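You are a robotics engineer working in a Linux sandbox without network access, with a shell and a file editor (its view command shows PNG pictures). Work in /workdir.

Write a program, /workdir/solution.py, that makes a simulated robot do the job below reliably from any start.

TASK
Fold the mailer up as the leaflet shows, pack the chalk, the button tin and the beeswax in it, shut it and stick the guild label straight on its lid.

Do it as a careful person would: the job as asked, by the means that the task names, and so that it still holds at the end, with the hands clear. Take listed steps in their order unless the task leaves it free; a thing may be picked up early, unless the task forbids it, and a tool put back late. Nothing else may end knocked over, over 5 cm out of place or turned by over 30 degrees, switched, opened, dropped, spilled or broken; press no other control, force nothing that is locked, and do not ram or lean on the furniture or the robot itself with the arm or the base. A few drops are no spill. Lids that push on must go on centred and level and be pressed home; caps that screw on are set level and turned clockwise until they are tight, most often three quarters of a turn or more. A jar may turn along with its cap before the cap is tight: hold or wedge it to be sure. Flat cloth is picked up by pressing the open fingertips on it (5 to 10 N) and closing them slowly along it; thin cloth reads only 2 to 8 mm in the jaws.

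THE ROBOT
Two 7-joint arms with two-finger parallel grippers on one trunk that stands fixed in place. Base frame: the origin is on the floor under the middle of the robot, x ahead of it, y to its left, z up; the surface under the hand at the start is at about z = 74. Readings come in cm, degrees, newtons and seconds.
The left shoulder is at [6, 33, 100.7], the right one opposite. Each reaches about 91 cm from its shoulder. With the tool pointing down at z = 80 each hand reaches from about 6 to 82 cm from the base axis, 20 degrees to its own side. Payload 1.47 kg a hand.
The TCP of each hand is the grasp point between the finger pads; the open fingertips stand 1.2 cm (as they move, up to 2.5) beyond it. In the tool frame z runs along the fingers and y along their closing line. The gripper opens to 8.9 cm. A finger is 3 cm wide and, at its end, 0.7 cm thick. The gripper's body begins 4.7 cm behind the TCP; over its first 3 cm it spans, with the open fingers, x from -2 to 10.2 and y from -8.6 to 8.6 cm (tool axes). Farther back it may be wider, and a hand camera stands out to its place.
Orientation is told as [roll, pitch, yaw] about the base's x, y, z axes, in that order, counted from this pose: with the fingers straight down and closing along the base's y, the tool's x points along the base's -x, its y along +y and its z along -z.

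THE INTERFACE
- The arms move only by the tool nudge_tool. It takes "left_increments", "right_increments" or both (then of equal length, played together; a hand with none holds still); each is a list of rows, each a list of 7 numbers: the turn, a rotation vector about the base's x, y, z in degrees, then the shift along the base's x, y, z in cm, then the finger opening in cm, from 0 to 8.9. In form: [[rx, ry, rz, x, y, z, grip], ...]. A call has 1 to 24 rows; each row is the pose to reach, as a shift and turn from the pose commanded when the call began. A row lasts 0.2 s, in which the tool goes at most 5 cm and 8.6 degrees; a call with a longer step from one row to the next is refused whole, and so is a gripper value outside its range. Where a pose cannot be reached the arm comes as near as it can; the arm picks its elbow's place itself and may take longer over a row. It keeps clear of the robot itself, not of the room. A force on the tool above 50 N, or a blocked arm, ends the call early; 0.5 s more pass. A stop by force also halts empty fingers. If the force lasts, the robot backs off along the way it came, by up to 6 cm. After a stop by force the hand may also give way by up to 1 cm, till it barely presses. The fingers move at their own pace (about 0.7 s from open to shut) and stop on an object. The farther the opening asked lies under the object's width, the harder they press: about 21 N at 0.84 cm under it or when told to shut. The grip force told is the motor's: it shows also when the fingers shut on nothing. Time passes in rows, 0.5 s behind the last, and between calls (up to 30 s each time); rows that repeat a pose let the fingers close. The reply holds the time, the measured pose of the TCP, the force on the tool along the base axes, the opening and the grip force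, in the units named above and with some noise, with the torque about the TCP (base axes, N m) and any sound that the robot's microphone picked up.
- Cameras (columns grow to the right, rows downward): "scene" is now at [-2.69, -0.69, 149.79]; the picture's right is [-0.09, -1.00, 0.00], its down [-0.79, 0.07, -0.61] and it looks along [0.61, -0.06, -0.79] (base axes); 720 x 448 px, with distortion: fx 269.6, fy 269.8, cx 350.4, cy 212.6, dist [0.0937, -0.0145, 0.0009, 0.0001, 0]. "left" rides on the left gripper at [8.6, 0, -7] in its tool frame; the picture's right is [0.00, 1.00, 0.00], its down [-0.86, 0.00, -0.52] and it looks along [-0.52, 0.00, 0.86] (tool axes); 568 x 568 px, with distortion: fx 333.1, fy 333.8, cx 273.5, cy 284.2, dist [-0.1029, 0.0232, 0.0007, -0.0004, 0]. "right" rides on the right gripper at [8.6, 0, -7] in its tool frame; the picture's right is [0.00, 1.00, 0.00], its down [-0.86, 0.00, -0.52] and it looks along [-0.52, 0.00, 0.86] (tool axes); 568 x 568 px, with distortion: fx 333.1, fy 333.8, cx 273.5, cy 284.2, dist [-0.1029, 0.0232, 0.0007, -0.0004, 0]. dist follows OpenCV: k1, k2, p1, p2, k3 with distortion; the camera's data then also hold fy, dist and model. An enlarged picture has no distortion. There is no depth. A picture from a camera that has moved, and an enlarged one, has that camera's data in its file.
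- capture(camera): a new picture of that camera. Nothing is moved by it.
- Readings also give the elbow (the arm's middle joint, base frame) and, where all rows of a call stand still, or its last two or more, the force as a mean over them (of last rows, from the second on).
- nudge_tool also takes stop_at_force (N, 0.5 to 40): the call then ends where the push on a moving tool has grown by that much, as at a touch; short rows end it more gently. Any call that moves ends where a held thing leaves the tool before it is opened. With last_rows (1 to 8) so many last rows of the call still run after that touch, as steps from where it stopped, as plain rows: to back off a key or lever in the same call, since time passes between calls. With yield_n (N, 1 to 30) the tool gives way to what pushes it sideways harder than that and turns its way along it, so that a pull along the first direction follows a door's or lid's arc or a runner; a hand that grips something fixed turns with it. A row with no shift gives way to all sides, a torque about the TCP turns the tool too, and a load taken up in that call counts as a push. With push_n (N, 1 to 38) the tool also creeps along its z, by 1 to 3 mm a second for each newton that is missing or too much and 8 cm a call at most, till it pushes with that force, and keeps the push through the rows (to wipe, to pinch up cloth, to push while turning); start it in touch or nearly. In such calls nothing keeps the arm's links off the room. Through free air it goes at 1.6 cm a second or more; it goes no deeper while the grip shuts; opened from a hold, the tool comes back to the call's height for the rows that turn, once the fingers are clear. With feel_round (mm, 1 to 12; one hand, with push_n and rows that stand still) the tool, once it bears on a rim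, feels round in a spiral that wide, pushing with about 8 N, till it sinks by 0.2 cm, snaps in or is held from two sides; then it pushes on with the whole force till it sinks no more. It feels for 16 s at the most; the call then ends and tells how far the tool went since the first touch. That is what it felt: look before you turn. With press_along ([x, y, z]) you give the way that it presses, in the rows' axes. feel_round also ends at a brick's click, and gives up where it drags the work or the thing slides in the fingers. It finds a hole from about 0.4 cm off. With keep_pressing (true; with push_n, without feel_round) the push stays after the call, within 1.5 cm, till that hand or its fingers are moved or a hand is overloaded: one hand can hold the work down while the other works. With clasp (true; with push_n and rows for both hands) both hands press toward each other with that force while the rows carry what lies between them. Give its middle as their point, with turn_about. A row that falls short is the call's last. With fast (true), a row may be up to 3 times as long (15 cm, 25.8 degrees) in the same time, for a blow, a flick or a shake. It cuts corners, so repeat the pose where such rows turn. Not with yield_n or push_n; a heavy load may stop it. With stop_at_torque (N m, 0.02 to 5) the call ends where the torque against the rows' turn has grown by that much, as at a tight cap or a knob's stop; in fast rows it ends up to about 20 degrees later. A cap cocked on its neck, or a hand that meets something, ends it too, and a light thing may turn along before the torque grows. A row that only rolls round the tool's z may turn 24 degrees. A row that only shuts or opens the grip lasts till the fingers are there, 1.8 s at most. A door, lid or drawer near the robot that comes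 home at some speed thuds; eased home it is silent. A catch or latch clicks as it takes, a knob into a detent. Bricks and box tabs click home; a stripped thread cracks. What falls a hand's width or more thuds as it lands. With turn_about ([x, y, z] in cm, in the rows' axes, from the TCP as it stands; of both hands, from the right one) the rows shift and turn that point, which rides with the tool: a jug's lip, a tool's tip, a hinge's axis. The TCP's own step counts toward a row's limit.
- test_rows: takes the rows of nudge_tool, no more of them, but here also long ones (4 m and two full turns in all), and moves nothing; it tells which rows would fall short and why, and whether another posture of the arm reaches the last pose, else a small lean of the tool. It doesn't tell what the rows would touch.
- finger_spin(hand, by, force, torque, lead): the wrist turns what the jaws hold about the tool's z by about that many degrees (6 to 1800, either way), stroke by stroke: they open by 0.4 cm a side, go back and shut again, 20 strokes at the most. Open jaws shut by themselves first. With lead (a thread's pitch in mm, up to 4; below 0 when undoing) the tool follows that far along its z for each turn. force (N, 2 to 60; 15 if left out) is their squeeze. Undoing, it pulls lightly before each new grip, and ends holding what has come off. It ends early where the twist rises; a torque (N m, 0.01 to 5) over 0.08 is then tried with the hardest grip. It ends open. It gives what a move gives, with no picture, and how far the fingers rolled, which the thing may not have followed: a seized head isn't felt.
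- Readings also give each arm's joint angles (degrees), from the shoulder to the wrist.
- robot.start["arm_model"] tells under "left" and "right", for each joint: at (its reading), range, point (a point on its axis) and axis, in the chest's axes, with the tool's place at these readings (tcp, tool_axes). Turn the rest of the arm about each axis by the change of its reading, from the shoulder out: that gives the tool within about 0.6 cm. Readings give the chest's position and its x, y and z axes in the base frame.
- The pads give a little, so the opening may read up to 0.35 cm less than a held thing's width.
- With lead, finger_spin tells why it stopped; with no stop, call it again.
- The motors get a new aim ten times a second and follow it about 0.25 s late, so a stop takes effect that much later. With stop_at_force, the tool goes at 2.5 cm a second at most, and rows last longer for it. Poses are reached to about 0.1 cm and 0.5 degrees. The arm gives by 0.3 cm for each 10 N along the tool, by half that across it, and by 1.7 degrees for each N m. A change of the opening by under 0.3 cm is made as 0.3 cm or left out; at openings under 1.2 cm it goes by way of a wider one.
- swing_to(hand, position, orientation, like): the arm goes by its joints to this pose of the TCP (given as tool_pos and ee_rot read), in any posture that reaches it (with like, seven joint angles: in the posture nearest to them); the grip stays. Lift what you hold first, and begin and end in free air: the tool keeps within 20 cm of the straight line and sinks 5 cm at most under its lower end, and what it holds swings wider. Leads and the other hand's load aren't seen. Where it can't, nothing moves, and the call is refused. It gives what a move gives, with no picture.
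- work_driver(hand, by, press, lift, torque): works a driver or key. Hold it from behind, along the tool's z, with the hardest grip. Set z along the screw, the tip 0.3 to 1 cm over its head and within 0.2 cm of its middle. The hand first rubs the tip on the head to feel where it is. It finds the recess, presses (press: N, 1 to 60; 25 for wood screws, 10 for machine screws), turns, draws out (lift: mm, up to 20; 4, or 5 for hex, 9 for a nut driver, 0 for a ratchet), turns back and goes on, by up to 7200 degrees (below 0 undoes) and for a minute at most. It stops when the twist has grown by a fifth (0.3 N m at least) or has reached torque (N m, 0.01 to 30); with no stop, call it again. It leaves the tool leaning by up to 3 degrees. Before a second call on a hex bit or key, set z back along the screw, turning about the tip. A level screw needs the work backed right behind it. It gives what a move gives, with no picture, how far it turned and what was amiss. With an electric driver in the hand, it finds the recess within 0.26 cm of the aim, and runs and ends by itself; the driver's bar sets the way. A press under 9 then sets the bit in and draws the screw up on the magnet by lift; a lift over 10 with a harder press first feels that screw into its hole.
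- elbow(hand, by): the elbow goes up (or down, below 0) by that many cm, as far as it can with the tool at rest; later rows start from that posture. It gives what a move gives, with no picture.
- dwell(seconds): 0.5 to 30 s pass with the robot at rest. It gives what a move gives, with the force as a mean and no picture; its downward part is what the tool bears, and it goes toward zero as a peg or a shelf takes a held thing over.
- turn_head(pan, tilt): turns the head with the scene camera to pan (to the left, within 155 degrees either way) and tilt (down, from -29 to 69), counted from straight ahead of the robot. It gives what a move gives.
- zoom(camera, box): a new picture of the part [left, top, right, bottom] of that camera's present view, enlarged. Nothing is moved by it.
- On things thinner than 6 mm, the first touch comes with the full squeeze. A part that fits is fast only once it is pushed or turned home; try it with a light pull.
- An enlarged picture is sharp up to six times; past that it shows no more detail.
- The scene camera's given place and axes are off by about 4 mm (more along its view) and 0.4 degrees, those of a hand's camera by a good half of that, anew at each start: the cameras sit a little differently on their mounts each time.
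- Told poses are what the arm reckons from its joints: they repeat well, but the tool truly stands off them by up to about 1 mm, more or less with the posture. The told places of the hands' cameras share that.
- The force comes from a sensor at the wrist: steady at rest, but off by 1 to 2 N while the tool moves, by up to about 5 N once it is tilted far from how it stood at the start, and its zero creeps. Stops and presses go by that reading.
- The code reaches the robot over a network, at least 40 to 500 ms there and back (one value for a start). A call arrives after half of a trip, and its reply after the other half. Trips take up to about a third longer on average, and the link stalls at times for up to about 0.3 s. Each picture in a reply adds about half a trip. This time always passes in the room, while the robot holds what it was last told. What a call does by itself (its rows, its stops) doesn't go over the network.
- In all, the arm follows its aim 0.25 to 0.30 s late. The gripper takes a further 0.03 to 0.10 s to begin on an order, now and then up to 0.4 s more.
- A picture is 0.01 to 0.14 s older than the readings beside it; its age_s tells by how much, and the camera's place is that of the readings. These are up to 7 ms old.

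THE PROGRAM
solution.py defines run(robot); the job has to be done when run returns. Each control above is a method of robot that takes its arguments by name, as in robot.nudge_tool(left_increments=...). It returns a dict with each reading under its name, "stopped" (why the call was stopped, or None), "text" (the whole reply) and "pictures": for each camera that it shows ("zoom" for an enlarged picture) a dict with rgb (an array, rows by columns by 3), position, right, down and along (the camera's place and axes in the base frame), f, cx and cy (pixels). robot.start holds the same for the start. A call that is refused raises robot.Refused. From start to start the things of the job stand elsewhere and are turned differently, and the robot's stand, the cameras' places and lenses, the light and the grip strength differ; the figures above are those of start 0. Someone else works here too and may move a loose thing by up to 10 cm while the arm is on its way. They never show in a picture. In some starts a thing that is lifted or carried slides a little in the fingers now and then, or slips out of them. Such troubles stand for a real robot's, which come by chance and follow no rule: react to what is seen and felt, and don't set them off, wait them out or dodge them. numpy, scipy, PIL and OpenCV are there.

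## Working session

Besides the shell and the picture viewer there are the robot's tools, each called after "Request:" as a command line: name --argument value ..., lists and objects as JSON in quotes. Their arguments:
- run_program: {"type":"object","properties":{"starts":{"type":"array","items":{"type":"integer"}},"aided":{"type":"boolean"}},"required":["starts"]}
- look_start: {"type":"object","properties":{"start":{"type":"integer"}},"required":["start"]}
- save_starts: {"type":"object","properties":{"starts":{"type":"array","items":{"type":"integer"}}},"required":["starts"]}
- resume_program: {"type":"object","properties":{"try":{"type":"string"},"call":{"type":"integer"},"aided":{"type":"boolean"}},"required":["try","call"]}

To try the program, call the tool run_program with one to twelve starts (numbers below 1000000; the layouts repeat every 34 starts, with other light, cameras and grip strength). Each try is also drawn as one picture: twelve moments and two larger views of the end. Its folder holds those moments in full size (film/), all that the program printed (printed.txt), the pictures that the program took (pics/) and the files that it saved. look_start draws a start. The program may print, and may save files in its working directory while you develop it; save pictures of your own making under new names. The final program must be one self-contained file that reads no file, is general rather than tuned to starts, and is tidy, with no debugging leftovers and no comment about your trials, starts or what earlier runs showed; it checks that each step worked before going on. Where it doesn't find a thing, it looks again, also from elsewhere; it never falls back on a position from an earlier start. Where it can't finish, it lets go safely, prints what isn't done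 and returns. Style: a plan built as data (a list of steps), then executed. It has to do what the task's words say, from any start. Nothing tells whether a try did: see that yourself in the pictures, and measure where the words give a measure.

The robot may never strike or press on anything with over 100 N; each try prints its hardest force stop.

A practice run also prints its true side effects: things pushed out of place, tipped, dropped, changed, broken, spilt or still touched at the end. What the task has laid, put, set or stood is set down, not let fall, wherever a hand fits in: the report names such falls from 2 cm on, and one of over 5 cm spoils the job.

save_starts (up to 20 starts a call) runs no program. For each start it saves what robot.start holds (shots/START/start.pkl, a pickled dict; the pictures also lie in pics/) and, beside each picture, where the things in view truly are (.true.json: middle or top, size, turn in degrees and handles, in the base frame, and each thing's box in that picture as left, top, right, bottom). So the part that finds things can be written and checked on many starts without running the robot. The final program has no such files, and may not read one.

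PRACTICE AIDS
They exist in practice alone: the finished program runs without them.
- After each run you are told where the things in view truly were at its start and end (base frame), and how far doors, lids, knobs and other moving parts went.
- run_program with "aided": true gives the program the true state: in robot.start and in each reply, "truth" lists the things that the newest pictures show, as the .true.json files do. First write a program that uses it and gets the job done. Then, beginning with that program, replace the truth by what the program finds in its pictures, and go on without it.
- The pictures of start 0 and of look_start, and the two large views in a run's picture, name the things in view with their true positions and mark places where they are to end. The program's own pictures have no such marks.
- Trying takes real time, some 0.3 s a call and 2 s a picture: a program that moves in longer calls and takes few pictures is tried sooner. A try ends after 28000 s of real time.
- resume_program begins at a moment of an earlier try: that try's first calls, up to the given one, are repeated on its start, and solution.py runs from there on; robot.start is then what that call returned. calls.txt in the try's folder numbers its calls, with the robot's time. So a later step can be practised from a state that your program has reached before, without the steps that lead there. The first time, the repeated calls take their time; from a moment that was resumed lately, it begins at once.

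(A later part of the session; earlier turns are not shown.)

Request:
run_program --starts '[150,151,152,153,154,155,156,157,158,159,160,161]' --aided false

```text
start 150: the program ran to its end; ended at 739 s after 404 calls; force stops 1, the hardest at 50 N; side effects: none; picture: runs/088_start150/film.png
truly, at the start (base frame, cm): mailer middle [52.7, 9.4, 74.1], turned -96.0 degrees; chalk middle [61.5, 39.1, 74.8], turned -49.0 degrees; mailer inside top [53.1, 9.3, 74.3], turned -96.0 degrees; button tin middle [76.9, 29.6, 74.8], turned 76.0 degrees; beeswax middle [82.0, 21.3, 74.8], turned -107.0 degrees; guild label middle [51.2, -29.5, 81.6], turned -96.0 degrees; mailer left inner wall middle [54.7, 28.3, 74.1], turned to -0.0 degrees (shut 90.0, open 0.0); mailer right inner wall middle [50.8, -9.6, 74.1], turned to -0.0 degrees (shut 90.0, open 0.0); mailer left wall top middle [54.3, 25.1, 74.1], turned to -0.0 degrees (shut 90.0, open 0.0); mailer right wall top middle [51.1, -6.3, 74.1], turned to -0.0 degrees (shut 90.0, open 0.0); mailer left outer wall middle [54.0, 21.7, 74.1], turned to -0.0 degrees (shut 90.0, open 0.0); mailer right front ear middle [43.6, -1.0, 74.1], turned to -0.0 degrees (shut 90.0, open 0.0); mailer right outer wall middle [51.5, -3.0, 74.1], turned to -0.0 degrees (shut 90.0, open 0.0); mailer left back ear middle [61.9, 19.7, 74.1], turned to 0.0 degrees (shut 90.0, open 0.0); label feeder middle [56.4, -30.1, 77.7], turned -96.0 degrees; mailer left front ear middle [45.9, 21.4, 74.1], turned to -0.0 degrees (shut 90.0, open 0.0)
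truly, at the end (base frame, cm): mailer middle [46.7, 6.0, 74.1], turned -92.0 degrees; guild label middle [46.5, 4.9, 80.2], turned -92.0 degrees; label feeder middle [56.4, -30.0, 77.7], turned -96.0 degrees; mailer left wall top middle [47.0, 15.0, 80.2], turned to 93.0 degrees (shut 90.0, open 0.0); mailer left front ear middle [44.1, 15.1, 77.1], turned to 89.4 degrees (shut 90.0, open 0.0); mailer left outer wall middle [47.0, 15.4, 77.2], turned to 89.6 degrees (shut 90.0, open 0.0); mailer left inner wall middle [47.0, 14.7, 77.2], turned to 86.3 degrees (shut 90.0, open 0.0); mailer left lid wing middle [47.1, 14.2, 77.8], turned to 91.3 degrees (shut 90.0, open 0.0)
truly, parts that move: mailer left inner wall turns from 90 (shut) to 0 (open) degrees: -0 at the start, -0 to 108.6 on the way, 86.3 at the end; mailer right inner wall turns from 90 (shut) to 0 (open) degrees: -0 at the start, -0 to 121.6 on the way, 88.4 at the end; mailer left wall top turns from 90 (shut) to 0 (open) degrees: -0 at the start, -0 to 98.9 on the way, 93 at the end; mailer right wall top turns from 90 (shut) to 0 (open) degrees: -0 at the start, -0 to 93.8 on the way, 90.9 at the end; mailer left outer wall turns from 90 (shut) to 0 (open) degrees: -0 at the start, -0 to 90.4 on the way, 89.6 at the end; mailer right front ear turns from 90 (shut) to 0 (open) degrees: -0 at the start, -25.7 to 143.5 on the way, 89.4 at the end; mailer right outer wall turns from 90 (shut) to 0 (open) degrees: -0 at the start, -0.1 to 90.5 on the way, 89.5 at the end; mailer left back ear turns from 90 (shut) to 0 (open) degrees: 0 at the start, -19.6 to 149.2 on the way, 89.5 at the end
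Trouble on trying to fold the front wall up: stopped in row 4 (left hand): the force on the tool passed its limit at 50 N (the readings are from after the stop); the commanded pose is now the measured one
The mailer is folded, packed, shut and labelled.

start 151: the program ran to its end; ended at 892 s after 466 calls; force stops 0; side effects: none; picture: runs/088_start151/film.png
truly, at the start (base frame, cm): mailer middle [60.8, -3.0, 74.1], turned 64.0 degrees; chalk middle [62.4, 42.7, 74.8], turned 154.0 degrees; mailer inside top [60.4, -2.8, 74.3], turned 64.0 degrees; button tin middle [58.7, 21.9, 74.8], turned 15.0 degrees; beeswax middle [78.9, 29.7, 74.8], turned -98.0 degrees; guild label middle [60.5, -34.5, 81.6], turned -91.0 degrees; mailer left lid wing middle [41.6, -5.4, 74.1], turned to 0.0 degrees (shut 90.0, open 0.0); mailer left back ear middle [48.7, -9.7, 74.1], turned to 0.0 degrees (shut 90.0, open 0.0); mailer right lid wing middle [50.6, 13.4, 74.1], turned to 0.0 degrees (shut 90.0, open 0.0); mailer right inner wall middle [69.0, 14.2, 74.1], turned to -0.0 degrees (shut 90.0, open 0.0); mailer right back ear middle [58.3, 10.6, 74.1], turned to 0.0 degrees (shut 90.0, open 0.0); mailer left inner wall middle [52.6, -20.2, 74.1], turned to -0.0 degrees (shut 90.0, open 0.0); mailer left wall top middle [54.0, -17.3, 74.1], turned to -0.0 degrees (shut 90.0, open 0.0); mailer lid middle [46.1, 4.0, 74.1], turned to -0.0 degrees (shut 90.0, open 0.0); mailer left outer wall middle [55.4, -14.2, 74.1], turned to -0.0 degrees (shut 90.0, open 0.0); mailer right wall top middle [67.6, 11.2, 74.1], turned to -0.0 degrees (shut 90.0, open 0.0)
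truly, at the end (base frame, cm): mailer middle [45.7, 1.7, 74.1], turned -94.0 degrees; guild label middle [45.8, 1.0, 80.2], turned -94.0 degrees; label feeder middle [65.9, -34.6, 77.7], turned -92.0 degrees; mailer left wall top middle [46.4, 10.7, 80.2], turned to 93.1 degrees (shut 90.0, open 0.0); mailer left front ear middle [43.5, 10.9, 77.1], turned to 89.4 degrees (shut 90.0, open 0.0); mailer left outer wall middle [46.4, 11.0, 77.2], turned to 89.6 degrees (shut 90.0, open 0.0)
truly, parts that move: mailer left lid wing turns from 90 (shut) to 0 (open) degrees: 0 at the start, 0 to 158 on the way, 89.9 at the end; mailer left back ear turns from 90 (shut) to 0 (open) degrees: 0 at the start, -21 to 150.7 on the way, 89.5 at the end; mailer right lid wing turns from 90 (shut) to 0 (open) degrees: 0 at the start, 0 to 157.1 on the way, 89.3 at the end; mailer right inner wall turns from 90 (shut) to 0 (open) degrees: -0 at the start, -0 to 117.2 on the way, 88.3 at the end; mailer right back ear turns from 90 (shut) to 0 (open) degrees: 0 at the start, -21 to 137.9 on the way, 89.5 at the end; mailer left inner wall turns from 90 (shut) to 0 (open) degrees: -0 at the start, -0 to 109.3 on the way, 86.2 at the end; mailer left wall top turns from 90 (shut) to 0 (open) degrees: -0 at the start, -0 to 99.1 on the way, 93.1 at the end; mailer lid turns from 90 (shut) to 0 (open) degrees: -0 at the start, -1.6 to 91.5 on the way, 91.5 at the end
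Trouble on trying to pack the button tin: the button tin has left the fingers
The mailer is folded, packed, shut and labelled.

start 152: the program ran to its end; ended at 756 s after 409 calls; force stops 0; side effects: none; picture: runs/088_start152/film.png
truly, at the start (base frame, cm): mailer middle [59.7, 9.7, 74.1], turned -156.0 degrees; chalk middle [65.2, 35.1, 74.8], turned 61.0 degrees; mailer inside top [59.9, 9.3, 74.3], turned -156.0 degrees; button tin middle [56.9, 31.9, 74.8], turned -175.0 degrees; beeswax middle [77.2, 31.5, 74.8], turned -33.0 degrees; guild label middle [61.3, -35.5, 81.6], turned -95.0 degrees; mailer right back ear middle [52.8, -2.3, 74.1], turned to 0.0 degrees (shut 90.0, open 0.0); mailer right inner wall middle [42.4, 1.8, 74.1], turned to -0.0 degrees (shut 90.0, open 0.0); mailer right lid wing middle [56.9, -9.4, 74.1], turned to 0.0 degrees (shut 90.0, open 0.0); mailer right wall top middle [45.4, 3.2, 74.1], turned to -0.0 degrees (shut 90.0, open 0.0); mailer right outer wall middle [48.4, 4.6, 74.1], turned to -0.0 degrees (shut 90.0, open 0.0); mailer right front ear middle [46.2, 12.4, 74.1], turned to -0.0 degrees (shut 90.0, open 0.0); mailer back wall middle [63.1, 2.2, 74.1], turned to -0.0 degrees (shut 90.0, open 0.0); mailer lid middle [66.4, -5.1, 74.1], turned to -0.0 degrees (shut 90.0, open 0.0); mailer front wall middle [56.4, 17.1, 74.1], turned to 0.0 degrees (shut 90.0, open 0.0); mailer tuck flap middle [69.6, -12.1, 74.1], turned to -0.0 degrees (shut 90.0, open 0.0)
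truly, at the end (base frame, cm): mailer middle [45.6, 0.6, 74.1], turned -91.0 degrees; guild label middle [45.5, -0.2, 80.2], turned -92.0 degrees; label feeder middle [66.6, -36.0, 77.7], turned -95.0 degrees; mailer left wall top middle [45.7, 9.6, 80.2], turned to 93.0 degrees (shut 90.0, open 0.0); mailer right wall top middle [45.5, -8.4, 80.2], turned to 90.8 degrees (shut 90.0, open 0.0)
truly, parts that move: mailer right back ear turns from 90 (shut) to 0 (open) degrees: 0 at the start, -19.6 to 138.6 on the way, 89.5 at the end; mailer right inner wall turns from 90 (shut) to 0 (open) degrees: -0 at the start, -0 to 121.2 on the way, 88.6 at the end; mailer right lid wing turns from 90 (shut) to 0 (open) degrees: 0 at the start, 0 to 158.8 on the way, 90.1 at the end; mailer right wall top turns from 90 (shut) to 0 (open) degrees: -0 at the start, -0 to 93.9 on the way, 90.8 at the end; mailer right outer wall turns from 90 (shut) to 0 (open) degrees: -0 at the start, -0.2 to 90.4 on the way, 89.5 at the end; mailer right front ear turns from 90 (shut) to 0 (open) degrees: -0 at the start, -27.4 to 145.5 on the way, 89.4 at the end; mailer back wall turns from 90 (shut) to 0 (open) degrees: -0 at the start, -0 to 145.3 on the way, 91.2 at the end; mailer lid turns from 90 (shut) to 0 (open) degrees: -0 at the start, -1.6 to 91.5 on the way, 91.5 at the end
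The mailer is folded, packed, shut and labelled.

start 153: the program ran to its end; ended at 715 s after 429 calls; force stops 0; side effects: none; picture: runs/088_start153/film.png
truly, at the start (base frame, cm): mailer middle [57.2, 5.5, 74.1], turned -83.0 degrees; chalk middle [68.2, 36.6, 74.8], turned 54.0 degrees; mailer inside top [57.6, 5.5, 74.3], turned -83.0 degrees; button tin middle [67.0, 26.6, 74.8], turned -62.0 degrees; beeswax middle [83.4, 26.9, 74.8], turned -179.0 degrees; guild label middle [55.3, -38.9, 81.6], turned -55.0 degrees; mailer right front ear middle [50.7, -6.7, 74.1], turned to -0.0 degrees (shut 90.0, open 0.0); mailer right inner wall middle [59.7, -13.5, 74.1], turned to -0.0 degrees (shut 90.0, open 0.0); mailer right wall top middle [59.3, -10.2, 74.1], turned to -0.0 degrees (shut 90.0, open 0.0); mailer right outer wall middle [58.8, -6.8, 74.1], turned to -0.0 degrees (shut 90.0, open 0.0); mailer front wall middle [49.1, 4.4, 74.1], turned to 0.0 degrees (shut 90.0, open 0.0); label feeder middle [59.7, -35.8, 77.7], turned -55.0 degrees; mailer left front ear middle [47.8, 15.6, 74.1], turned to -0.0 degrees (shut 90.0, open 0.0); mailer left inner wall middle [54.8, 24.4, 74.1], turned to -0.0 degrees (shut 90.0, open 0.0); mailer left wall top middle [55.2, 21.1, 74.1], turned to -0.0 degrees (shut 90.0, open 0.0); mailer left outer wall middle [55.6, 17.8, 74.1], turned to -0.0 degrees (shut 90.0, open 0.0)
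truly, at the end (base frame, cm): mailer middle [45.7, 2.2, 74.1], turned -90.0 degrees; guild label middle [45.4, 1.4, 80.2], turned -90.0 degrees; label feeder middle [59.7, -35.8, 77.7], turned -55.0 degrees; mailer left wall top middle [45.7, 11.2, 80.2], turned to 93.0 degrees (shut 90.0, open 0.0); mailer left front ear middle [42.8, 11.2, 77.1], turned to 89.4 degrees (shut 90.0, open 0.0); mailer left outer wall middle [45.7, 11.6, 77.2], turned to 89.6 degrees (shut 90.0, open 0.0); mailer left inner wall middle [45.7, 10.9, 77.2], turned to 86.3 degrees (shut 90.0, open 0.0); mailer left lid wing middle [45.8, 10.4, 77.8], turned to 89.4 degrees (shut 90.0, open 0.0)
truly, parts that move: mailer right front ear turns from 90 (shut) to 0 (open) degrees: -0 at the start, -27.9 to 146.7 on the way, 89.4 at the end; mailer right inner wall turns from 90 (shut) to 0 (open) degrees: -0 at the start, -0 to 123.3 on the way, 89 at the end; mailer right wall top turns from 90 (shut) to 0 (open) degrees: -0 at the start, -0 to 93.9 on the way, 90.3 at the end; mailer right outer wall turns from 90 (shut) to 0 (open) degrees: -0 at the start, -0.1 to 90.4 on the way, 89.5 at the end; mailer front wall turns from 90 (shut) to 0 (open) degrees: 0 at the start, 0 to 147 on the way, 89.2 at the end; mailer left front ear turns from 90 (shut) to 0 (open) degrees: -0 at the start, -27.9 to 156.2 on the way, 89.4 at the end; mailer left inner wall turns from 90 (shut) to 0 (open) degrees: -0 at the start, -0 to 108.9 on the way, 86.3 at the end; mailer left wall top turns from 90 (shut) to 0 (open) degrees: -0 at the start, -0 to 99.1 on the way, 93 at the end
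The mailer is folded, packed, shut and labelled.

start 154: the program ran to its end; ended at 797 s after 461 calls; force stops 0; side effects: none; picture: runs/088_start154/film.png
truly, at the start (base frame, cm): mailer middle [70.6, -10.2, 74.1], turned 99.0 degrees; chalk middle [58.7, 31.0, 74.8], turned 11.0 degrees; mailer inside top [70.2, -10.3, 74.3], turned 99.0 degrees; button tin middle [77.4, 23.6, 74.8], turned -171.0 degrees; beeswax middle [65.9, 22.3, 74.8], turned 141.0 degrees; guild label middle [58.2, -39.4, 81.6], turned -98.0 degrees; label feeder middle [63.5, -40.1, 77.7], turned -98.0 degrees; mailer left lid wing middle [56.2, -23.2, 74.1], turned to 0.0 degrees (shut 90.0, open 0.0); mailer left back ear middle [64.4, -22.6, 74.1], turned to 0.0 degrees (shut 90.0, open 0.0); mailer left wall top middle [73.1, -25.8, 74.1], turned to -0.0 degrees (shut 90.0, open 0.0); mailer left outer wall middle [72.6, -22.5, 74.1], turned to -0.0 degrees (shut 90.0, open 0.0); mailer left inner wall middle [73.7, -29.1, 74.1], turned to -0.0 degrees (shut 90.0, open 0.0); mailer lid middle [54.5, -12.9, 74.1], turned to -0.0 degrees (shut 90.0, open 0.0); mailer back wall middle [62.5, -11.6, 74.1], turned to -0.0 degrees (shut 90.0, open 0.0); mailer tuck flap middle [47.0, -14.1, 74.1], turned to -0.0 degrees (shut 90.0, open 0.0); mailer left front ear middle [80.3, -20.0, 74.1], turned to -0.0 degrees (shut 90.0, open 0.0)
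truly, at the end (base frame, cm): mailer middle [48.6, 0.8, 74.1], turned -91.0 degrees; guild label middle [48.3, -0.1, 80.2], turned -92.0 degrees; label feeder middle [63.5, -40.1, 77.7], turned -98.0 degrees; mailer left wall top middle [48.7, 9.8, 80.2], turned to 92.8 degrees (shut 90.0, open 0.0)
truly, parts that move: mailer left lid wing turns from 90 (shut) to 0 (open) degrees: 0 at the start, 0 to 156.4 on the way, 89 at the end; mailer left back ear turns from 90 (shut) to 0 (open) degrees: 0 at the start, -20.9 to 148.1 on the way, 89.5 at the end; mailer left wall top turns from 90 (shut) to 0 (open) degrees: -0 at the start, -0 to 98.8 on the way, 92.8 at the end; mailer left outer wall turns from 90 (shut) to 0 (open) degrees: -0 at the start, -0 to 90.4 on the way, 89.6 at the end; mailer left inner wall turns from 90 (shut) to 0 (open) degrees: -0 at the start, -0 to 109.4 on the way, 86.5 at the end; mailer lid turns from 90 (shut) to 0 (open) degrees: -0 at the start, -1.4 to 91.5 on the way, 91.5 at the end; mailer back wall turns from 90 (shut) to 0 (open) degrees: -0 at the start, -0 to 145.9 on the way, 91.2 at the end; mailer tuck flap turns from 90 (shut) to 0 (open) degrees: -0 at the start, -0.7 to 114.8 on the way, 88.1 at the end
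The mailer is folded, packed, shut and labelled.

start 155: the program ran to its end; ended at 702 s after 415 calls; force stops 0; side effects: none; picture: runs/088_start155/film.png
truly, at the start (base frame, cm): mailer middle [54.1, -11.5, 74.1], turned -127.0 degrees; chalk middle [58.0, 26.5, 74.8], turned 59.0 degrees; mailer inside top [54.4, -11.8, 74.3], turned -127.0 degrees; button tin middle [53.9, 37.6, 74.8], turned -87.0 degrees; beeswax middle [50.2, 8.8, 74.8], turned -74.0 degrees; guild label middle [71.6, -40.0, 81.6], turned -88.0 degrees; mailer right front ear middle [40.9, -15.7, 74.1], turned to -0.0 degrees (shut 90.0, open 0.0); mailer left front ear middle [54.4, 2.3, 74.1], turned to -0.0 degrees (shut 90.0, open 0.0); mailer front wall middle [47.6, -6.6, 74.1], turned to 0.0 degrees (shut 90.0, open 0.0); mailer right outer wall middle [46.6, -21.4, 74.1], turned to -0.0 degrees (shut 90.0, open 0.0); mailer right wall top middle [44.6, -24.1, 74.1], turned to -0.0 degrees (shut 90.0, open 0.0); mailer right inner wall middle [42.6, -26.8, 74.1], turned to -0.0 degrees (shut 90.0, open 0.0); mailer left inner wall middle [65.6, 3.7, 74.1], turned to -0.0 degrees (shut 90.0, open 0.0); mailer left wall top middle [63.6, 1.1, 74.1], turned to -0.0 degrees (shut 90.0, open 0.0); mailer left outer wall middle [61.6, -1.6, 74.1], turned to -0.0 degrees (shut 90.0, open 0.0); mailer right back ear middle [53.8, -25.4, 74.1], turned to 0.0 degrees (shut 90.0, open 0.0)
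truly, at the end (base frame, cm): mailer middle [45.3, 1.0, 74.1], turned -86.0 degrees; guild label middle [45.4, -0.1, 80.2], turned -87.0 degrees; mailer left wall top middle [44.7, 10.0, 80.2], turned to 93.0 degrees (shut 90.0, open 0.0); mailer left front ear middle [41.8, 9.7, 77.1], turned to 89.4 degrees (shut 90.0, open 0.0); mailer left outer wall middle [44.7, 10.3, 77.2], turned to 89.6 degrees (shut 90.0, open 0.0)
truly, parts that move: mailer right front ear turns from 90 (shut) to 0 (open) degrees: -0 at the start, -27.9 to 143 on the way, 89.4 at the end; mailer left front ear turns from 90 (shut) to 0 (open) degrees: -0 at the start, -27.9 to 156.7 on the way, 89.4 at the end; mailer front wall turns from 90 (shut) to 0 (open) degrees: 0 at the start, 0 to 147 on the way, 89.3 at the end; mailer right outer wall turns from 90 (shut) to 0 (open) degrees: -0 at the start, -0.1 to 90.4 on the way, 89.5 at the end; mailer right wall top turns from 90 (shut) to 0 (open) degrees: -0 at the start, -0 to 94.6 on the way, 91.5 at the end; mailer right inner wall turns from 90 (shut) to 0 (open) degrees: -0 at the start, -0 to 120.5 on the way, 87.9 at the end; mailer left inner wall turns from 90 (shut) to 0 (open) degrees: -0 at the start, -0 to 109 on the way, 86.3 at the end; mailer left wall top turns from 90 (shut) to 0 (open) degrees: -0 at the start, -0 to 99.1 on the way, 93 at the end
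The mailer is folded, packed, shut and labelled.

start 156: the program ran to its end; ended at 817 s after 429 calls; force stops 0; side effects: none; picture: runs/088_start156/film.png
truly, at the start (base frame, cm): mailer middle [54.7, -9.4, 74.1], turned -122.0 degrees; chalk middle [77.3, 13.5, 74.8], turned -66.0 degrees; mailer inside top [55.1, -9.6, 74.3], turned -122.0 degrees; button tin middle [54.5, 22.4, 74.8], turned 90.0 degrees; beeswax middle [64.1, 15.7, 74.8], turned 41.0 degrees; guild label middle [53.4, -43.4, 81.6], turned -87.0 degrees; mailer right inner wall middle [44.5, -25.5, 74.1], turned to -0.0 degrees (shut 90.0, open 0.0); mailer right wall top middle [46.3, -22.8, 74.1], turned to -0.0 degrees (shut 90.0, open 0.0); mailer right front ear middle [41.9, -14.6, 74.1], turned to -0.0 degrees (shut 90.0, open 0.0); mailer right outer wall middle [48.1, -19.9, 74.1], turned to -0.0 degrees (shut 90.0, open 0.0); mailer right back ear middle [55.5, -23.2, 74.1], turned to 0.0 degrees (shut 90.0, open 0.0); mailer left front ear middle [54.0, 4.4, 74.1], turned to -0.0 degrees (shut 90.0, open 0.0); mailer front wall middle [47.8, -5.0, 74.1], turned to 0.0 degrees (shut 90.0, open 0.0); mailer left wall top middle [63.2, 3.9, 74.1], turned to -0.0 degrees (shut 90.0, open 0.0); mailer right lid wing middle [62.8, -27.0, 74.1], turned to 0.0 degrees (shut 90.0, open 0.0); mailer back wall middle [61.7, -13.8, 74.1], turned to -0.0 degrees (shut 90.0, open 0.0)
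truly, at the end (base frame, cm): mailer middle [45.9, 0.5, 74.1], turned -91.0 degrees; guild label middle [45.7, -0.2, 80.2], turned -92.0 degrees; label feeder middle [58.6, -43.1, 77.7], turned -87.0 degrees; mailer left wall top middle [46.1, 9.5, 80.2], turned to 93.0 degrees (shut 90.0, open 0.0); mailer right wall top middle [45.7, -8.5, 80.2], turned to 90.8 degrees (shut 90.0, open 0.0)
truly, parts that move: mailer right inner wall turns from 90 (shut) to 0 (open) degrees: -0 at the start, -0 to 116.8 on the way, 88.5 at the end; mailer right wall top turns from 90 (shut) to 0 (open) degrees: -0 at the start, -0 to 93.8 on the way, 90.8 at the end; mailer right front ear turns from 90 (shut) to 0 (open) degrees: -0 at the start, -27.9 to 145 on the way, 89.4 at the end; mailer right outer wall turns from 90 (shut) to 0 (open) degrees: -0 at the start, -0.2 to 90.4 on the way, 89.5 at the end; mailer right back ear turns from 90 (shut) to 0 (open) degrees: 0 at the start, -21.8 to 137.1 on the way, 89.5 at the end; mailer left front ear turns from 90 (shut) to 0 (open) degrees: -0 at the start, -27.9 to 154.2 on the way, 89.4 at the end; mailer front wall turns from 90 (shut) to 0 (open) degrees: 0 at the start, 0 to 147.1 on the way, 89.2 at the end; mailer left wall top turns from 90 (shut) to 0 (open) degrees: -0 at the start, -0 to 99 on the way, 93 at the end
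The mailer is folded, packed, shut and labelled.

start 157: the program ran to its end; ended at 800 s after 498 calls; force stops 0; side effects: none; picture: runs/088_start157/film.png
truly, at the start (base frame, cm): mailer middle [55.7, 3.9, 74.1], turned -121.0 degrees; chalk middle [79.7, 23.5, 74.8], turned -58.0 degrees; mailer inside top [56.0, 3.7, 74.3], turned -121.0 degrees; button tin middle [50.6, 25.9, 74.8], turned -24.0 degrees; beeswax middle [50.1, 34.4, 74.8], turned -37.0 degrees; guild label middle [60.1, -30.8, 81.6], turned -101.0 degrees; mailer right inner wall middle [45.9, -12.5, 74.1], turned to -0.0 degrees (shut 90.0, open 0.0); mailer right wall top middle [47.6, -9.6, 74.1], turned to -0.0 degrees (shut 90.0, open 0.0); mailer right outer wall middle [49.3, -6.7, 74.1], turned to -0.0 degrees (shut 90.0, open 0.0); mailer right front ear middle [43.0, -1.6, 74.1], turned to -0.0 degrees (shut 90.0, open 0.0); mailer right back ear middle [56.8, -9.9, 74.1], turned to 0.0 degrees (shut 90.0, open 0.0); mailer right lid wing middle [64.3, -13.3, 74.1], turned to 0.0 degrees (shut 90.0, open 0.0); mailer front wall middle [48.6, 8.1, 74.1], turned to 0.0 degrees (shut 90.0, open 0.0); mailer back wall middle [62.7, -0.3, 74.1], turned to -0.0 degrees (shut 90.0, open 0.0); label feeder middle [65.3, -31.8, 77.7], turned -101.0 degrees; mailer left front ear middle [54.5, 17.7, 74.1], turned to -0.0 degrees (shut 90.0, open 0.0)
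truly, at the end (base frame, cm): mailer middle [45.3, 3.6, 74.1], turned -92.0 degrees; guild label middle [45.1, 2.8, 80.2], turned -92.0 degrees; mailer left wall top middle [45.6, 12.6, 80.2], turned to 93.2 degrees (shut 90.0, open 0.0); mailer left front ear middle [42.7, 12.7, 77.1], turned to 89.4 degrees (shut 90.0, open 0.0); mailer left outer wall middle [45.6, 12.9, 77.2], turned to 89.6 degrees (shut 90.0, open 0.0); label feeder middle [65.3, -31.8, 77.7], turned -101.0 degrees; mailer left lid wing middle [45.7, 11.8, 77.8], turned to 89.0 degrees (shut 90.0, open 0.0); mailer left inner wall middle [45.6, 12.2, 77.2], turned to 86.1 degrees (shut 90.0, open 0.0)
truly, parts that move: mailer right inner wall turns from 90 (shut) to 0 (open) degrees: -0 at the start, -0 to 122.1 on the way, 89.1 at the end; mailer right wall top turns from 90 (shut) to 0 (open) degrees: -0 at the start, -0 to 93.8 on the way, 90.3 at the end; mailer right outer wall turns from 90 (shut) to 0 (open) degrees: -0 at the start, -0.2 to 90.4 on the way, 89.5 at the end; mailer right front ear turns from 90 (shut) to 0 (open) degrees: -0 at the start, -27.9 to 145.6 on the way, 89.4 at the end; mailer right back ear turns from 90 (shut) to 0 (open) degrees: 0 at the start, -21 to 138.3 on the way, 89.5 at the end; mailer right lid wing turns from 90 (shut) to 0 (open) degrees: 0 at the start, 0 to 164.2 on the way, 92.4 at the end; mailer front wall turns from 90 (shut) to 0 (open) degrees: 0 at the start, 0 to 147 on the way, 89.2 at the end; mailer back wall turns from 90 (shut) to 0 (open) degrees: -0 at the start, -0 to 145.9 on the way, 91.2 at the end
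Trouble on trying to pack the chalk: the chalk has left the fingers
Trouble on trying to pack the chalk: the chalk is not in the mailer
Trouble on trying to pack the chalk: the chalk could not be taken
The mailer is folded, packed, shut and labelled.

start 158: the program ran to its end; ended at 806 s after 462 calls; force stops 0; side effects: none; picture: runs/088_start158/film.png
truly, at the start (base frame, cm): mailer middle [54.4, 4.9, 74.1], turned -156.0 degrees; chalk middle [51.9, 27.6, 74.8], turned 68.0 degrees; mailer inside top [54.5, 4.6, 74.3], turned -156.0 degrees; button tin middle [74.9, 30.6, 74.8], turned -140.0 degrees; beeswax middle [55.2, 41.3, 74.8], turned -173.0 degrees; guild label middle [57.1, -37.9, 81.6], turned -91.0 degrees; mailer front wall middle [51.0, 12.4, 74.1], turned to 0.0 degrees (shut 90.0, open 0.0); mailer right front ear middle [40.8, 7.6, 74.1], turned to -0.0 degrees (shut 90.0, open 0.0); mailer right inner wall middle [37.0, -2.9, 74.1], turned to -0.0 degrees (shut 90.0, open 0.0); mailer right wall top middle [40.0, -1.6, 74.1], turned to -0.0 degrees (shut 90.0, open 0.0); mailer left front ear middle [61.3, 16.9, 74.1], turned to -0.0 degrees (shut 90.0, open 0.0); mailer right back ear middle [47.4, -7.0, 74.1], turned to 0.0 degrees (shut 90.0, open 0.0); mailer right outer wall middle [43.1, -0.2, 74.1], turned to -0.0 degrees (shut 90.0, open 0.0); mailer right lid wing middle [51.5, -14.2, 74.1], turned to 0.0 degrees (shut 90.0, open 0.0); mailer left outer wall middle [65.7, 10.0, 74.1], turned to -0.0 degrees (shut 90.0, open 0.0); mailer back wall middle [57.8, -2.6, 74.1], turned to -0.0 degrees (shut 90.0, open 0.0)
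truly, at the end (base frame, cm): mailer middle [46.2, 1.1, 74.1], turned -91.0 degrees; guild label middle [46.0, -0.1, 80.2], turned -92.0 degrees; label feeder middle [62.4, -38.0, 77.7], turned -91.0 degrees; mailer left wall top middle [46.4, 10.1, 80.2], turned to 93.0 degrees (shut 90.0, open 0.0); mailer left front ear middle [43.5, 10.2, 77.1], turned to 89.4 degrees (shut 90.0, open 0.0)
truly, parts that move: mailer front wall turns from 90 (shut) to 0 (open) degrees: 0 at the start, 0 to 146.4 on the way, 89.2 at the end; mailer right front ear turns from 90 (shut) to 0 (open) degrees: -0 at the start, -27.4 to 147.9 on the way, 89.4 at the end; mailer right inner wall turns from 90 (shut) to 0 (open) degrees: -0 at the start, -0 to 123.5 on the way, 88.8 at the end; mailer right wall top turns from 90 (shut) to 0 (open) degrees: -0 at the start, -0 to 93.9 on the way, 90.6 at the end; mailer left front ear turns from 90 (shut) to 0 (open) degrees: -0 at the start, -27.4 to 152.6 on the way, 89.4 at the end; mailer right back ear turns from 90 (shut) to 0 (open) degrees: 0 at the start, -22.1 to 136.4 on the way, 89.5 at the end; mailer right outer wall turns from 90 (shut) to 0 (open) degrees: -0 at the start, -0.1 to 90.4 on the way, 89.5 at the end; mailer right lid wing turns from 90 (shut) to 0 (open) degrees: 0 at the start, 0 to 159.3 on the way, 90.1 at the end
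Trouble on trying to bring the flat mailer to the front of the table: the chalk has left the fingers
Trouble on trying to pack the button tin: the button tin has left the fingers
The mailer is folded, packed, shut and labelled.

start 159: the program ran to its end; ended at 691 s after 419 calls; force stops 0; side effects: none; picture: runs/088_start159/film.png
truly, at the start (base frame, cm): mailer middle [57.3, 6.7, 74.1], turned -105.0 degrees; chalk middle [74.0, 31.1, 74.8], turned 18.0 degrees; mailer inside top [57.7, 6.6, 74.3], turned -105.0 degrees; button tin middle [58.2, 35.7, 74.8], turned 93.0 degrees; beeswax middle [73.8, 22.6, 74.8], turned 108.0 degrees; guild label middle [56.3, -35.8, 81.6], turned -121.0 degrees; mailer right inner wall middle [52.5, -11.7, 74.1], turned to -0.0 degrees (shut 90.0, open 0.0); mailer right front ear middle [46.7, -2.1, 74.1], turned to -0.0 degrees (shut 90.0, open 0.0); mailer right wall top middle [53.3, -8.6, 74.1], turned to -0.0 degrees (shut 90.0, open 0.0); mailer right outer wall middle [54.2, -5.3, 74.1], turned to -0.0 degrees (shut 90.0, open 0.0); mailer right back ear middle [62.3, -6.2, 74.1], turned to 0.0 degrees (shut 90.0, open 0.0); mailer front wall middle [49.4, 8.8, 74.1], turned to 0.0 degrees (shut 90.0, open 0.0); mailer left front ear middle [52.4, 19.6, 74.1], turned to -0.0 degrees (shut 90.0, open 0.0); mailer back wall middle [65.3, 4.6, 74.1], turned to -0.0 degrees (shut 90.0, open 0.0); mailer right lid wing middle [70.4, -7.5, 74.1], turned to 0.0 degrees (shut 90.0, open 0.0); mailer left inner wall middle [62.2, 25.2, 74.1], turned to -0.0 degrees (shut 90.0, open 0.0)
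truly, at the end (base frame, cm): mailer middle [48.5, 0.2, 74.1], turned -88.0 degrees; guild label middle [48.5, -0.6, 80.2], turned -89.0 degrees; label feeder middle [60.8, -38.6, 77.7], turned -121.0 degrees
truly, parts that move: mailer right inner wall turns from 90 (shut) to 0 (open) degrees: -0 at the start, -0 to 121 on the way, 88.5 at the end; mailer right front ear turns from 90 (shut) to 0 (open) degrees: -0 at the start, -27.9 to 145.8 on the way, 89.4 at the end; mailer right wall top turns from 90 (shut) to 0 (open) degrees: -0 at the start, -0 to 94.4 on the way, 90.9 at the end; mailer right outer wall turns from 90 (shut) to 0 (open) degrees: -0 at the start, -0.2 to 90.4 on the way, 89.5 at the end; mailer right back ear turns from 90 (shut) to 0 (open) degrees: 0 at the start, -18.9 to 139.6 on the way, 89.5 at the end; mailer front wall turns from 90 (shut) to 0 (open) degrees: 0 at the start, 0 to 147 on the way, 89.3 at the end; mailer left front ear turns from 90 (shut) to 0 (open) degrees: -0 at the start, -27.9 to 156.6 on the way, 89.4 at the end; mailer back wall turns from 90 (shut) to 0 (open) degrees: -0 at the start, -0 to 145 on the way, 91.2 at the end
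The mailer is folded, packed, shut and labelled.

start 160: the program ran to its end; ended at 833 s after 436 calls; force stops 0; side effects: none; picture: runs/088_start160/film.png
truly, at the start (base frame, cm): mailer middle [67.9, -4.9, 74.1], turned 132.0 degrees; chalk middle [77.3, 38.8, 74.8], turned 65.0 degrees; mailer inside top [67.6, -5.2, 74.3], turned 132.0 degrees; button tin middle [64.1, 35.8, 74.8], turned -145.0 degrees; beeswax middle [57.4, 22.3, 74.8], turned 171.0 degrees; guild label middle [78.1, -39.1, 81.6], turned -82.0 degrees; mailer right lid wing middle [48.8, -8.1, 74.1], turned to 0.0 degrees (shut 90.0, open 0.0); mailer tuck flap middle [50.2, -21.0, 74.1], turned to -0.0 degrees (shut 90.0, open 0.0); mailer lid middle [55.9, -15.8, 74.1], turned to -0.0 degrees (shut 90.0, open 0.0); mailer right back ear middle [54.4, -2.0, 74.1], turned to 0.0 degrees (shut 90.0, open 0.0); mailer back wall middle [61.8, -10.4, 74.1], turned to -0.0 degrees (shut 90.0, open 0.0); mailer left lid wing middle [62.9, -23.5, 74.1], turned to 0.0 degrees (shut 90.0, open 0.0); mailer right outer wall middle [59.6, 4.3, 74.1], turned to -0.0 degrees (shut 90.0, open 0.0); mailer right wall top middle [57.3, 6.8, 74.1], turned to -0.0 degrees (shut 90.0, open 0.0); mailer left back ear middle [69.5, -18.7, 74.1], turned to 0.0 degrees (shut 90.0, open 0.0); mailer right inner wall middle [55.1, 9.2, 74.1], turned to -0.0 degrees (shut 90.0, open 0.0)
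truly, at the end (base frame, cm): mailer middle [48.6, 1.2, 74.1], turned -92.0 degrees; guild label middle [48.2, 0.4, 80.2], turned -92.0 degrees; mailer left wall top middle [48.8, 10.3, 80.2], turned to 92.9 degrees (shut 90.0, open 0.0)
truly, parts that move: mailer right lid wing turns from 90 (shut) to 0 (open) degrees: 0 at the start, 0 to 159.7 on the way, 90.5 at the end; mailer tuck flap turns from 90 (shut) to 0 (open) degrees: -0 at the start, -0 to 112.4 on the way, 88.1 at the end; mailer lid turns from 90 (shut) to 0 (open) degrees: -0 at the start, -1.4 to 91.5 on the way, 91.5 at the end; mailer right back ear turns from 90 (shut) to 0 (open) degrees: 0 at the start, -20.5 to 138.3 on the way, 89.5 at the end; mailer back wall turns from 90 (shut) to 0 (open) degrees: -0 at the start, -0 to 145.7 on the way, 91.2 at the end; mailer left lid wing turns from 90 (shut) to 0 (open) degrees: 0 at the start, 0 to 159.4 on the way, 90.4 at the end; mailer right outer wall turns from 90 (shut) to 0 (open) degrees: -0 at the start, -0.1 to 90.4 on the way, 89.5 at the end; mailer right wall top turns from 90 (shut) to 0 (open) degrees: -0 at the start, -0 to 93.7 on the way, 90.8 at the end
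The mailer is folded, packed, shut and labelled.

start 161: the program ran to its end; ended at 716 s after 422 calls; force stops 0; side effects: none; picture: runs/088_start161/film.png
truly, at the start (base frame, cm): mailer middle [55.3, 1.7, 74.1], turned -78.0 degrees; chalk middle [64.7, 43.2, 74.8], turned -146.0 degrees; mailer inside top [55.6, 1.8, 74.3], turned -78.0 degrees; button tin middle [44.1, 19.2, 74.8], turned 22.0 degrees; beeswax middle [46.4, 35.9, 74.8], turned 23.0 degrees; guild label middle [64.7, -28.2, 81.6], turned -85.0 degrees; mailer right front ear middle [49.7, -11.0, 74.1], turned to -0.0 degrees (shut 90.0, open 0.0); mailer front wall middle [47.3, 0.0, 74.1], turned to 0.0 degrees (shut 90.0, open 0.0); mailer left inner wall middle [51.4, 20.4, 74.1], turned to -0.0 degrees (shut 90.0, open 0.0); mailer right outer wall middle [57.8, -10.4, 74.1], turned to -0.0 degrees (shut 90.0, open 0.0); mailer right wall top middle [58.5, -13.8, 74.1], turned to -0.0 degrees (shut 90.0, open 0.0); mailer left wall top middle [52.0, 17.2, 74.1], turned to -0.0 degrees (shut 90.0, open 0.0); mailer right inner wall middle [59.1, -17.0, 74.1], turned to -0.0 degrees (shut 90.0, open 0.0); mailer left outer wall middle [52.7, 13.8, 74.1], turned to -0.0 degrees (shut 90.0, open 0.0); mailer left front ear middle [45.1, 11.1, 74.1], turned to -0.0 degrees (shut 90.0, open 0.0); mailer right back ear middle [65.4, -7.7, 74.1], turned to 0.0 degrees (shut 90.0, open 0.0)
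truly, at the end (base frame, cm): mailer middle [45.8, 1.2, 74.1], turned -90.0 degrees; guild label middle [45.6, 0.5, 80.2], turned -91.0 degrees; mailer left wall top middle [45.9, 10.2, 80.2], turned to 93.2 degrees (shut 90.0, open 0.0); mailer left front ear middle [42.9, 10.2, 77.1], turned to 89.4 degrees (shut 90.0, open 0.0)
truly, parts that move: mailer right front ear turns from 90 (shut) to 0 (open) degrees: -0 at the start, -27.9 to 145.1 on the way, 89.4 at the end; mailer front wall turns from 90 (shut) to 0 (open) degrees: 0 at the start, 0 to 147 on the way, 89.3 at the end; mailer left inner wall turns from 90 (shut) to 0 (open) degrees: -0 at the start, -0 to 109.2 on the way, 86.1 at the end; mailer right outer wall turns from 90 (shut) to 0 (open) degrees: -0 at the start, -0.1 to 90.4 on the way, 89.5 at the end; mailer right wall top turns from 90 (shut) to 0 (open) degrees: -0 at the start, -0 to 93.9 on the way, 90.7 at the end; mailer left wall top turns from 90 (shut) to 0 (open) degrees: -0 at the start, -0 to 99.1 on the way, 93.2 at the end; mailer right inner wall turns from 90 (shut) to 0 (open) degrees: -0 at the start, -0 to 116.9 on the way, 88.6 at the end; mailer left outer wall turns from 90 (shut) to 0 (open) degrees: -0 at the start, -0 to 90.4 on the way, 89.6 at the end
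The mailer is folded, packed, shut and labelled.
```

```bash
cd /workdir && cp solution.py /tmp/solution_088.py && cp -r src /tmp/src_088; ls runs/088_start157; ls runs/088_start157/pics | wc -l; ls runs/088_start157/pics | grep png | tr '\n' ' '; echo; head -5 runs/088_start157/calls.txt | cut -c1-200; cat dev/sheet
```

```text
calls.txt
film
film.png
pics
printed.txt
solution.py
146
000_left.png 000_right.png 000_scene.png 014_scene.png 015_zoom.png 022_zoom.png 026_left.png 040_left.png 054_zoom.png 062_zoom.png 074_zoom.png 079_zoom.png 085_zoom.png 086_zoom.png 087_zoom.png 105_zoom.png 130_zoom.png 146_zoom.png 154_zoom.png 168_zoom.png 175_zoom.png 206_zoom.png 214_zoom.png 227_zoom.png 233_zoom.png 259_zoom.png 260_zoom.png 264_left.png 269_zoom.png 276_zoom.png 277_zoom.png 278_zoom.png 282_left.png 287_zoom.png 294_zoom.png 295_zoom.png 296_zoom.png 300_left.png 315_zoom.png 316_zoom.png 320_left.png 327_zoom.png 330_left.png 335_zoom.png 342_zoom.png 343_zoom.png 348_zoom.png 349_zoom.png 353_left.png 357_zoom.png 360_left.png 368_zoom.png 371_left.png 378_zoom.png 381_left.png 389_zoom.png 390_zoom.png 391_zoom.png 397_zoom.png 408_zoom.png 410_zoom.png 418_zoom.png 431_zoom.png 439_zoom.png 445_zoom.png 454_zoom.png 459_zoom.png 460_zoom.png 463_right.png 486_zoom.png 498_left.png 550_zoom.png 551_zoom.png 
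1 0.9 s nudge_tool
2 3.2 s swing_to
3 4.1 s nudge_tool
4 6.3 s swing_to
5 10.4 s swing_to
#!/usr/bin/env python3
import sys,glob,os; sys.path.insert(0,'/workdir/dev')
from util import *
a=sys.argv[1:]
d=sorted(glob.glob('/workdir/runs/*'))[-1]
if os.path.isdir('/workdir/runs/'+a[0]): d='/workdir/runs/'+a.pop(0)
elif a[0].isdigit() and len(a[0])==3: d=glob.glob('/workdir/runs/'+a.pop(0)+'_*')[0]
cols,w=int(a[0]),int(a[1]); names=[]
for p in a[2:]: names+=sorted(glob.glob(d+'/'+p+'.png'))
sheet(names,'/tmp/s.png',cols,w); print(d,len(names))
```

View /workdir/runs/088_start157/film.png

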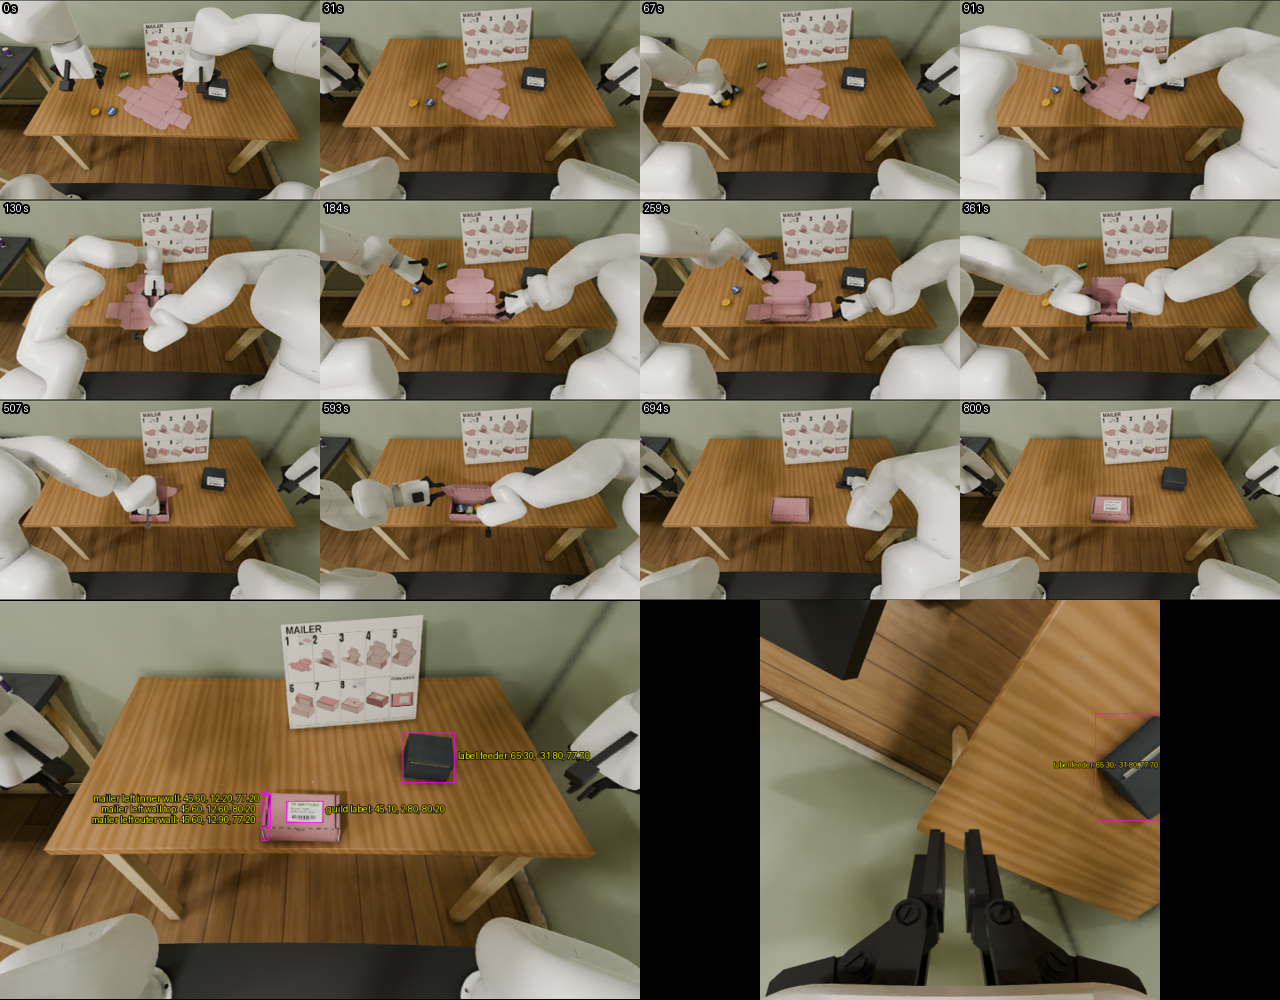

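```bash
cd /workdir && dev/sheet 088_start157 6 260 'pics/29[56]*' 'pics/3*' && sed -n '295,392p' runs/088_start157/calls.txt | awk '{printf "%s:%s:%s ", $1,$2,substr($4,1,2)}'
```

```text
/workdir/runs/088_start157 24
295:508.9:nu 296:511.8:nu 297:511.8:zo 298:512.2:zo 299:513.7:nu 300:515.1:nu 301:515.9:nu 302:516.8:nu 303:516.9:zo 304:517.2:zo 305:518.8:sw 306:520.2:nu 307:521.4:nu 308:521.5:ca 309:523.0:nu 310:523.8:nu 311:525.4:sw 312:525.5:zo 313:528.0:sw 314:529.2:nu 315:529.3:ca 316:530.9:nu 317:532.6:nu 318:533.5:nu 319:535.0:nu 320:535.8:nu 321:537.7:sw 322:537.8:zo 323:540.1:sw 324:541.4:nu 325:541.4:ca 326:543.0:nu 327:544.8:nu 328:545.6:nu 329:547.1:nu 330:547.9:nu 331:550.0:sw 332:550.1:zo 333:552.4:sw 334:553.6:nu 335:553.7:ca 336:555.0:nu 337:556.7:nu 338:557.6:nu 339:559.0:nu 340:559.9:nu 341:562.0:sw 342:562.0:zo 343:562.5:zo 344:563.1:zo 345:565.5:sw 346:566.8:nu 347:568.2:nu 348:569.3:nu 349:570.1:nu 350:570.2:zo 351:575.9:sw 352:577.2:nu 353:579.2:nu 354:580.5:nu 355:582.1:nu 356:587.2:nu 357:589.7:dw 358:593.2:nu 359:595.7:nu 360:595.8:zo 361:601.0:sw 362:601.1:zo 363:603.0:nu 364:605.1:nu 365:608.3:nu 366:609.6:nu 367:612.3:dw 368:614.7:nu 369:616.0:nu 370:616.0:zo 371:619.0:sw 372:621.0:sw 373:622.0:nu 374:623.5:nu 375:624.7:nu 376:625.5:nu 377:627.0:nu 378:628.8:nu 379:630.7:sw 380:632.5:sw 381:633.8:nu 382:633.9:zo 383:635.9:nu 384:638.0:nu 385:641.2:nu 386:642.5:nu 387:645.0:dw 388:647.5:nu 389:648.7:nu 390:648.8:zo 391:650.6:nu 392:652.5:nu 
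```

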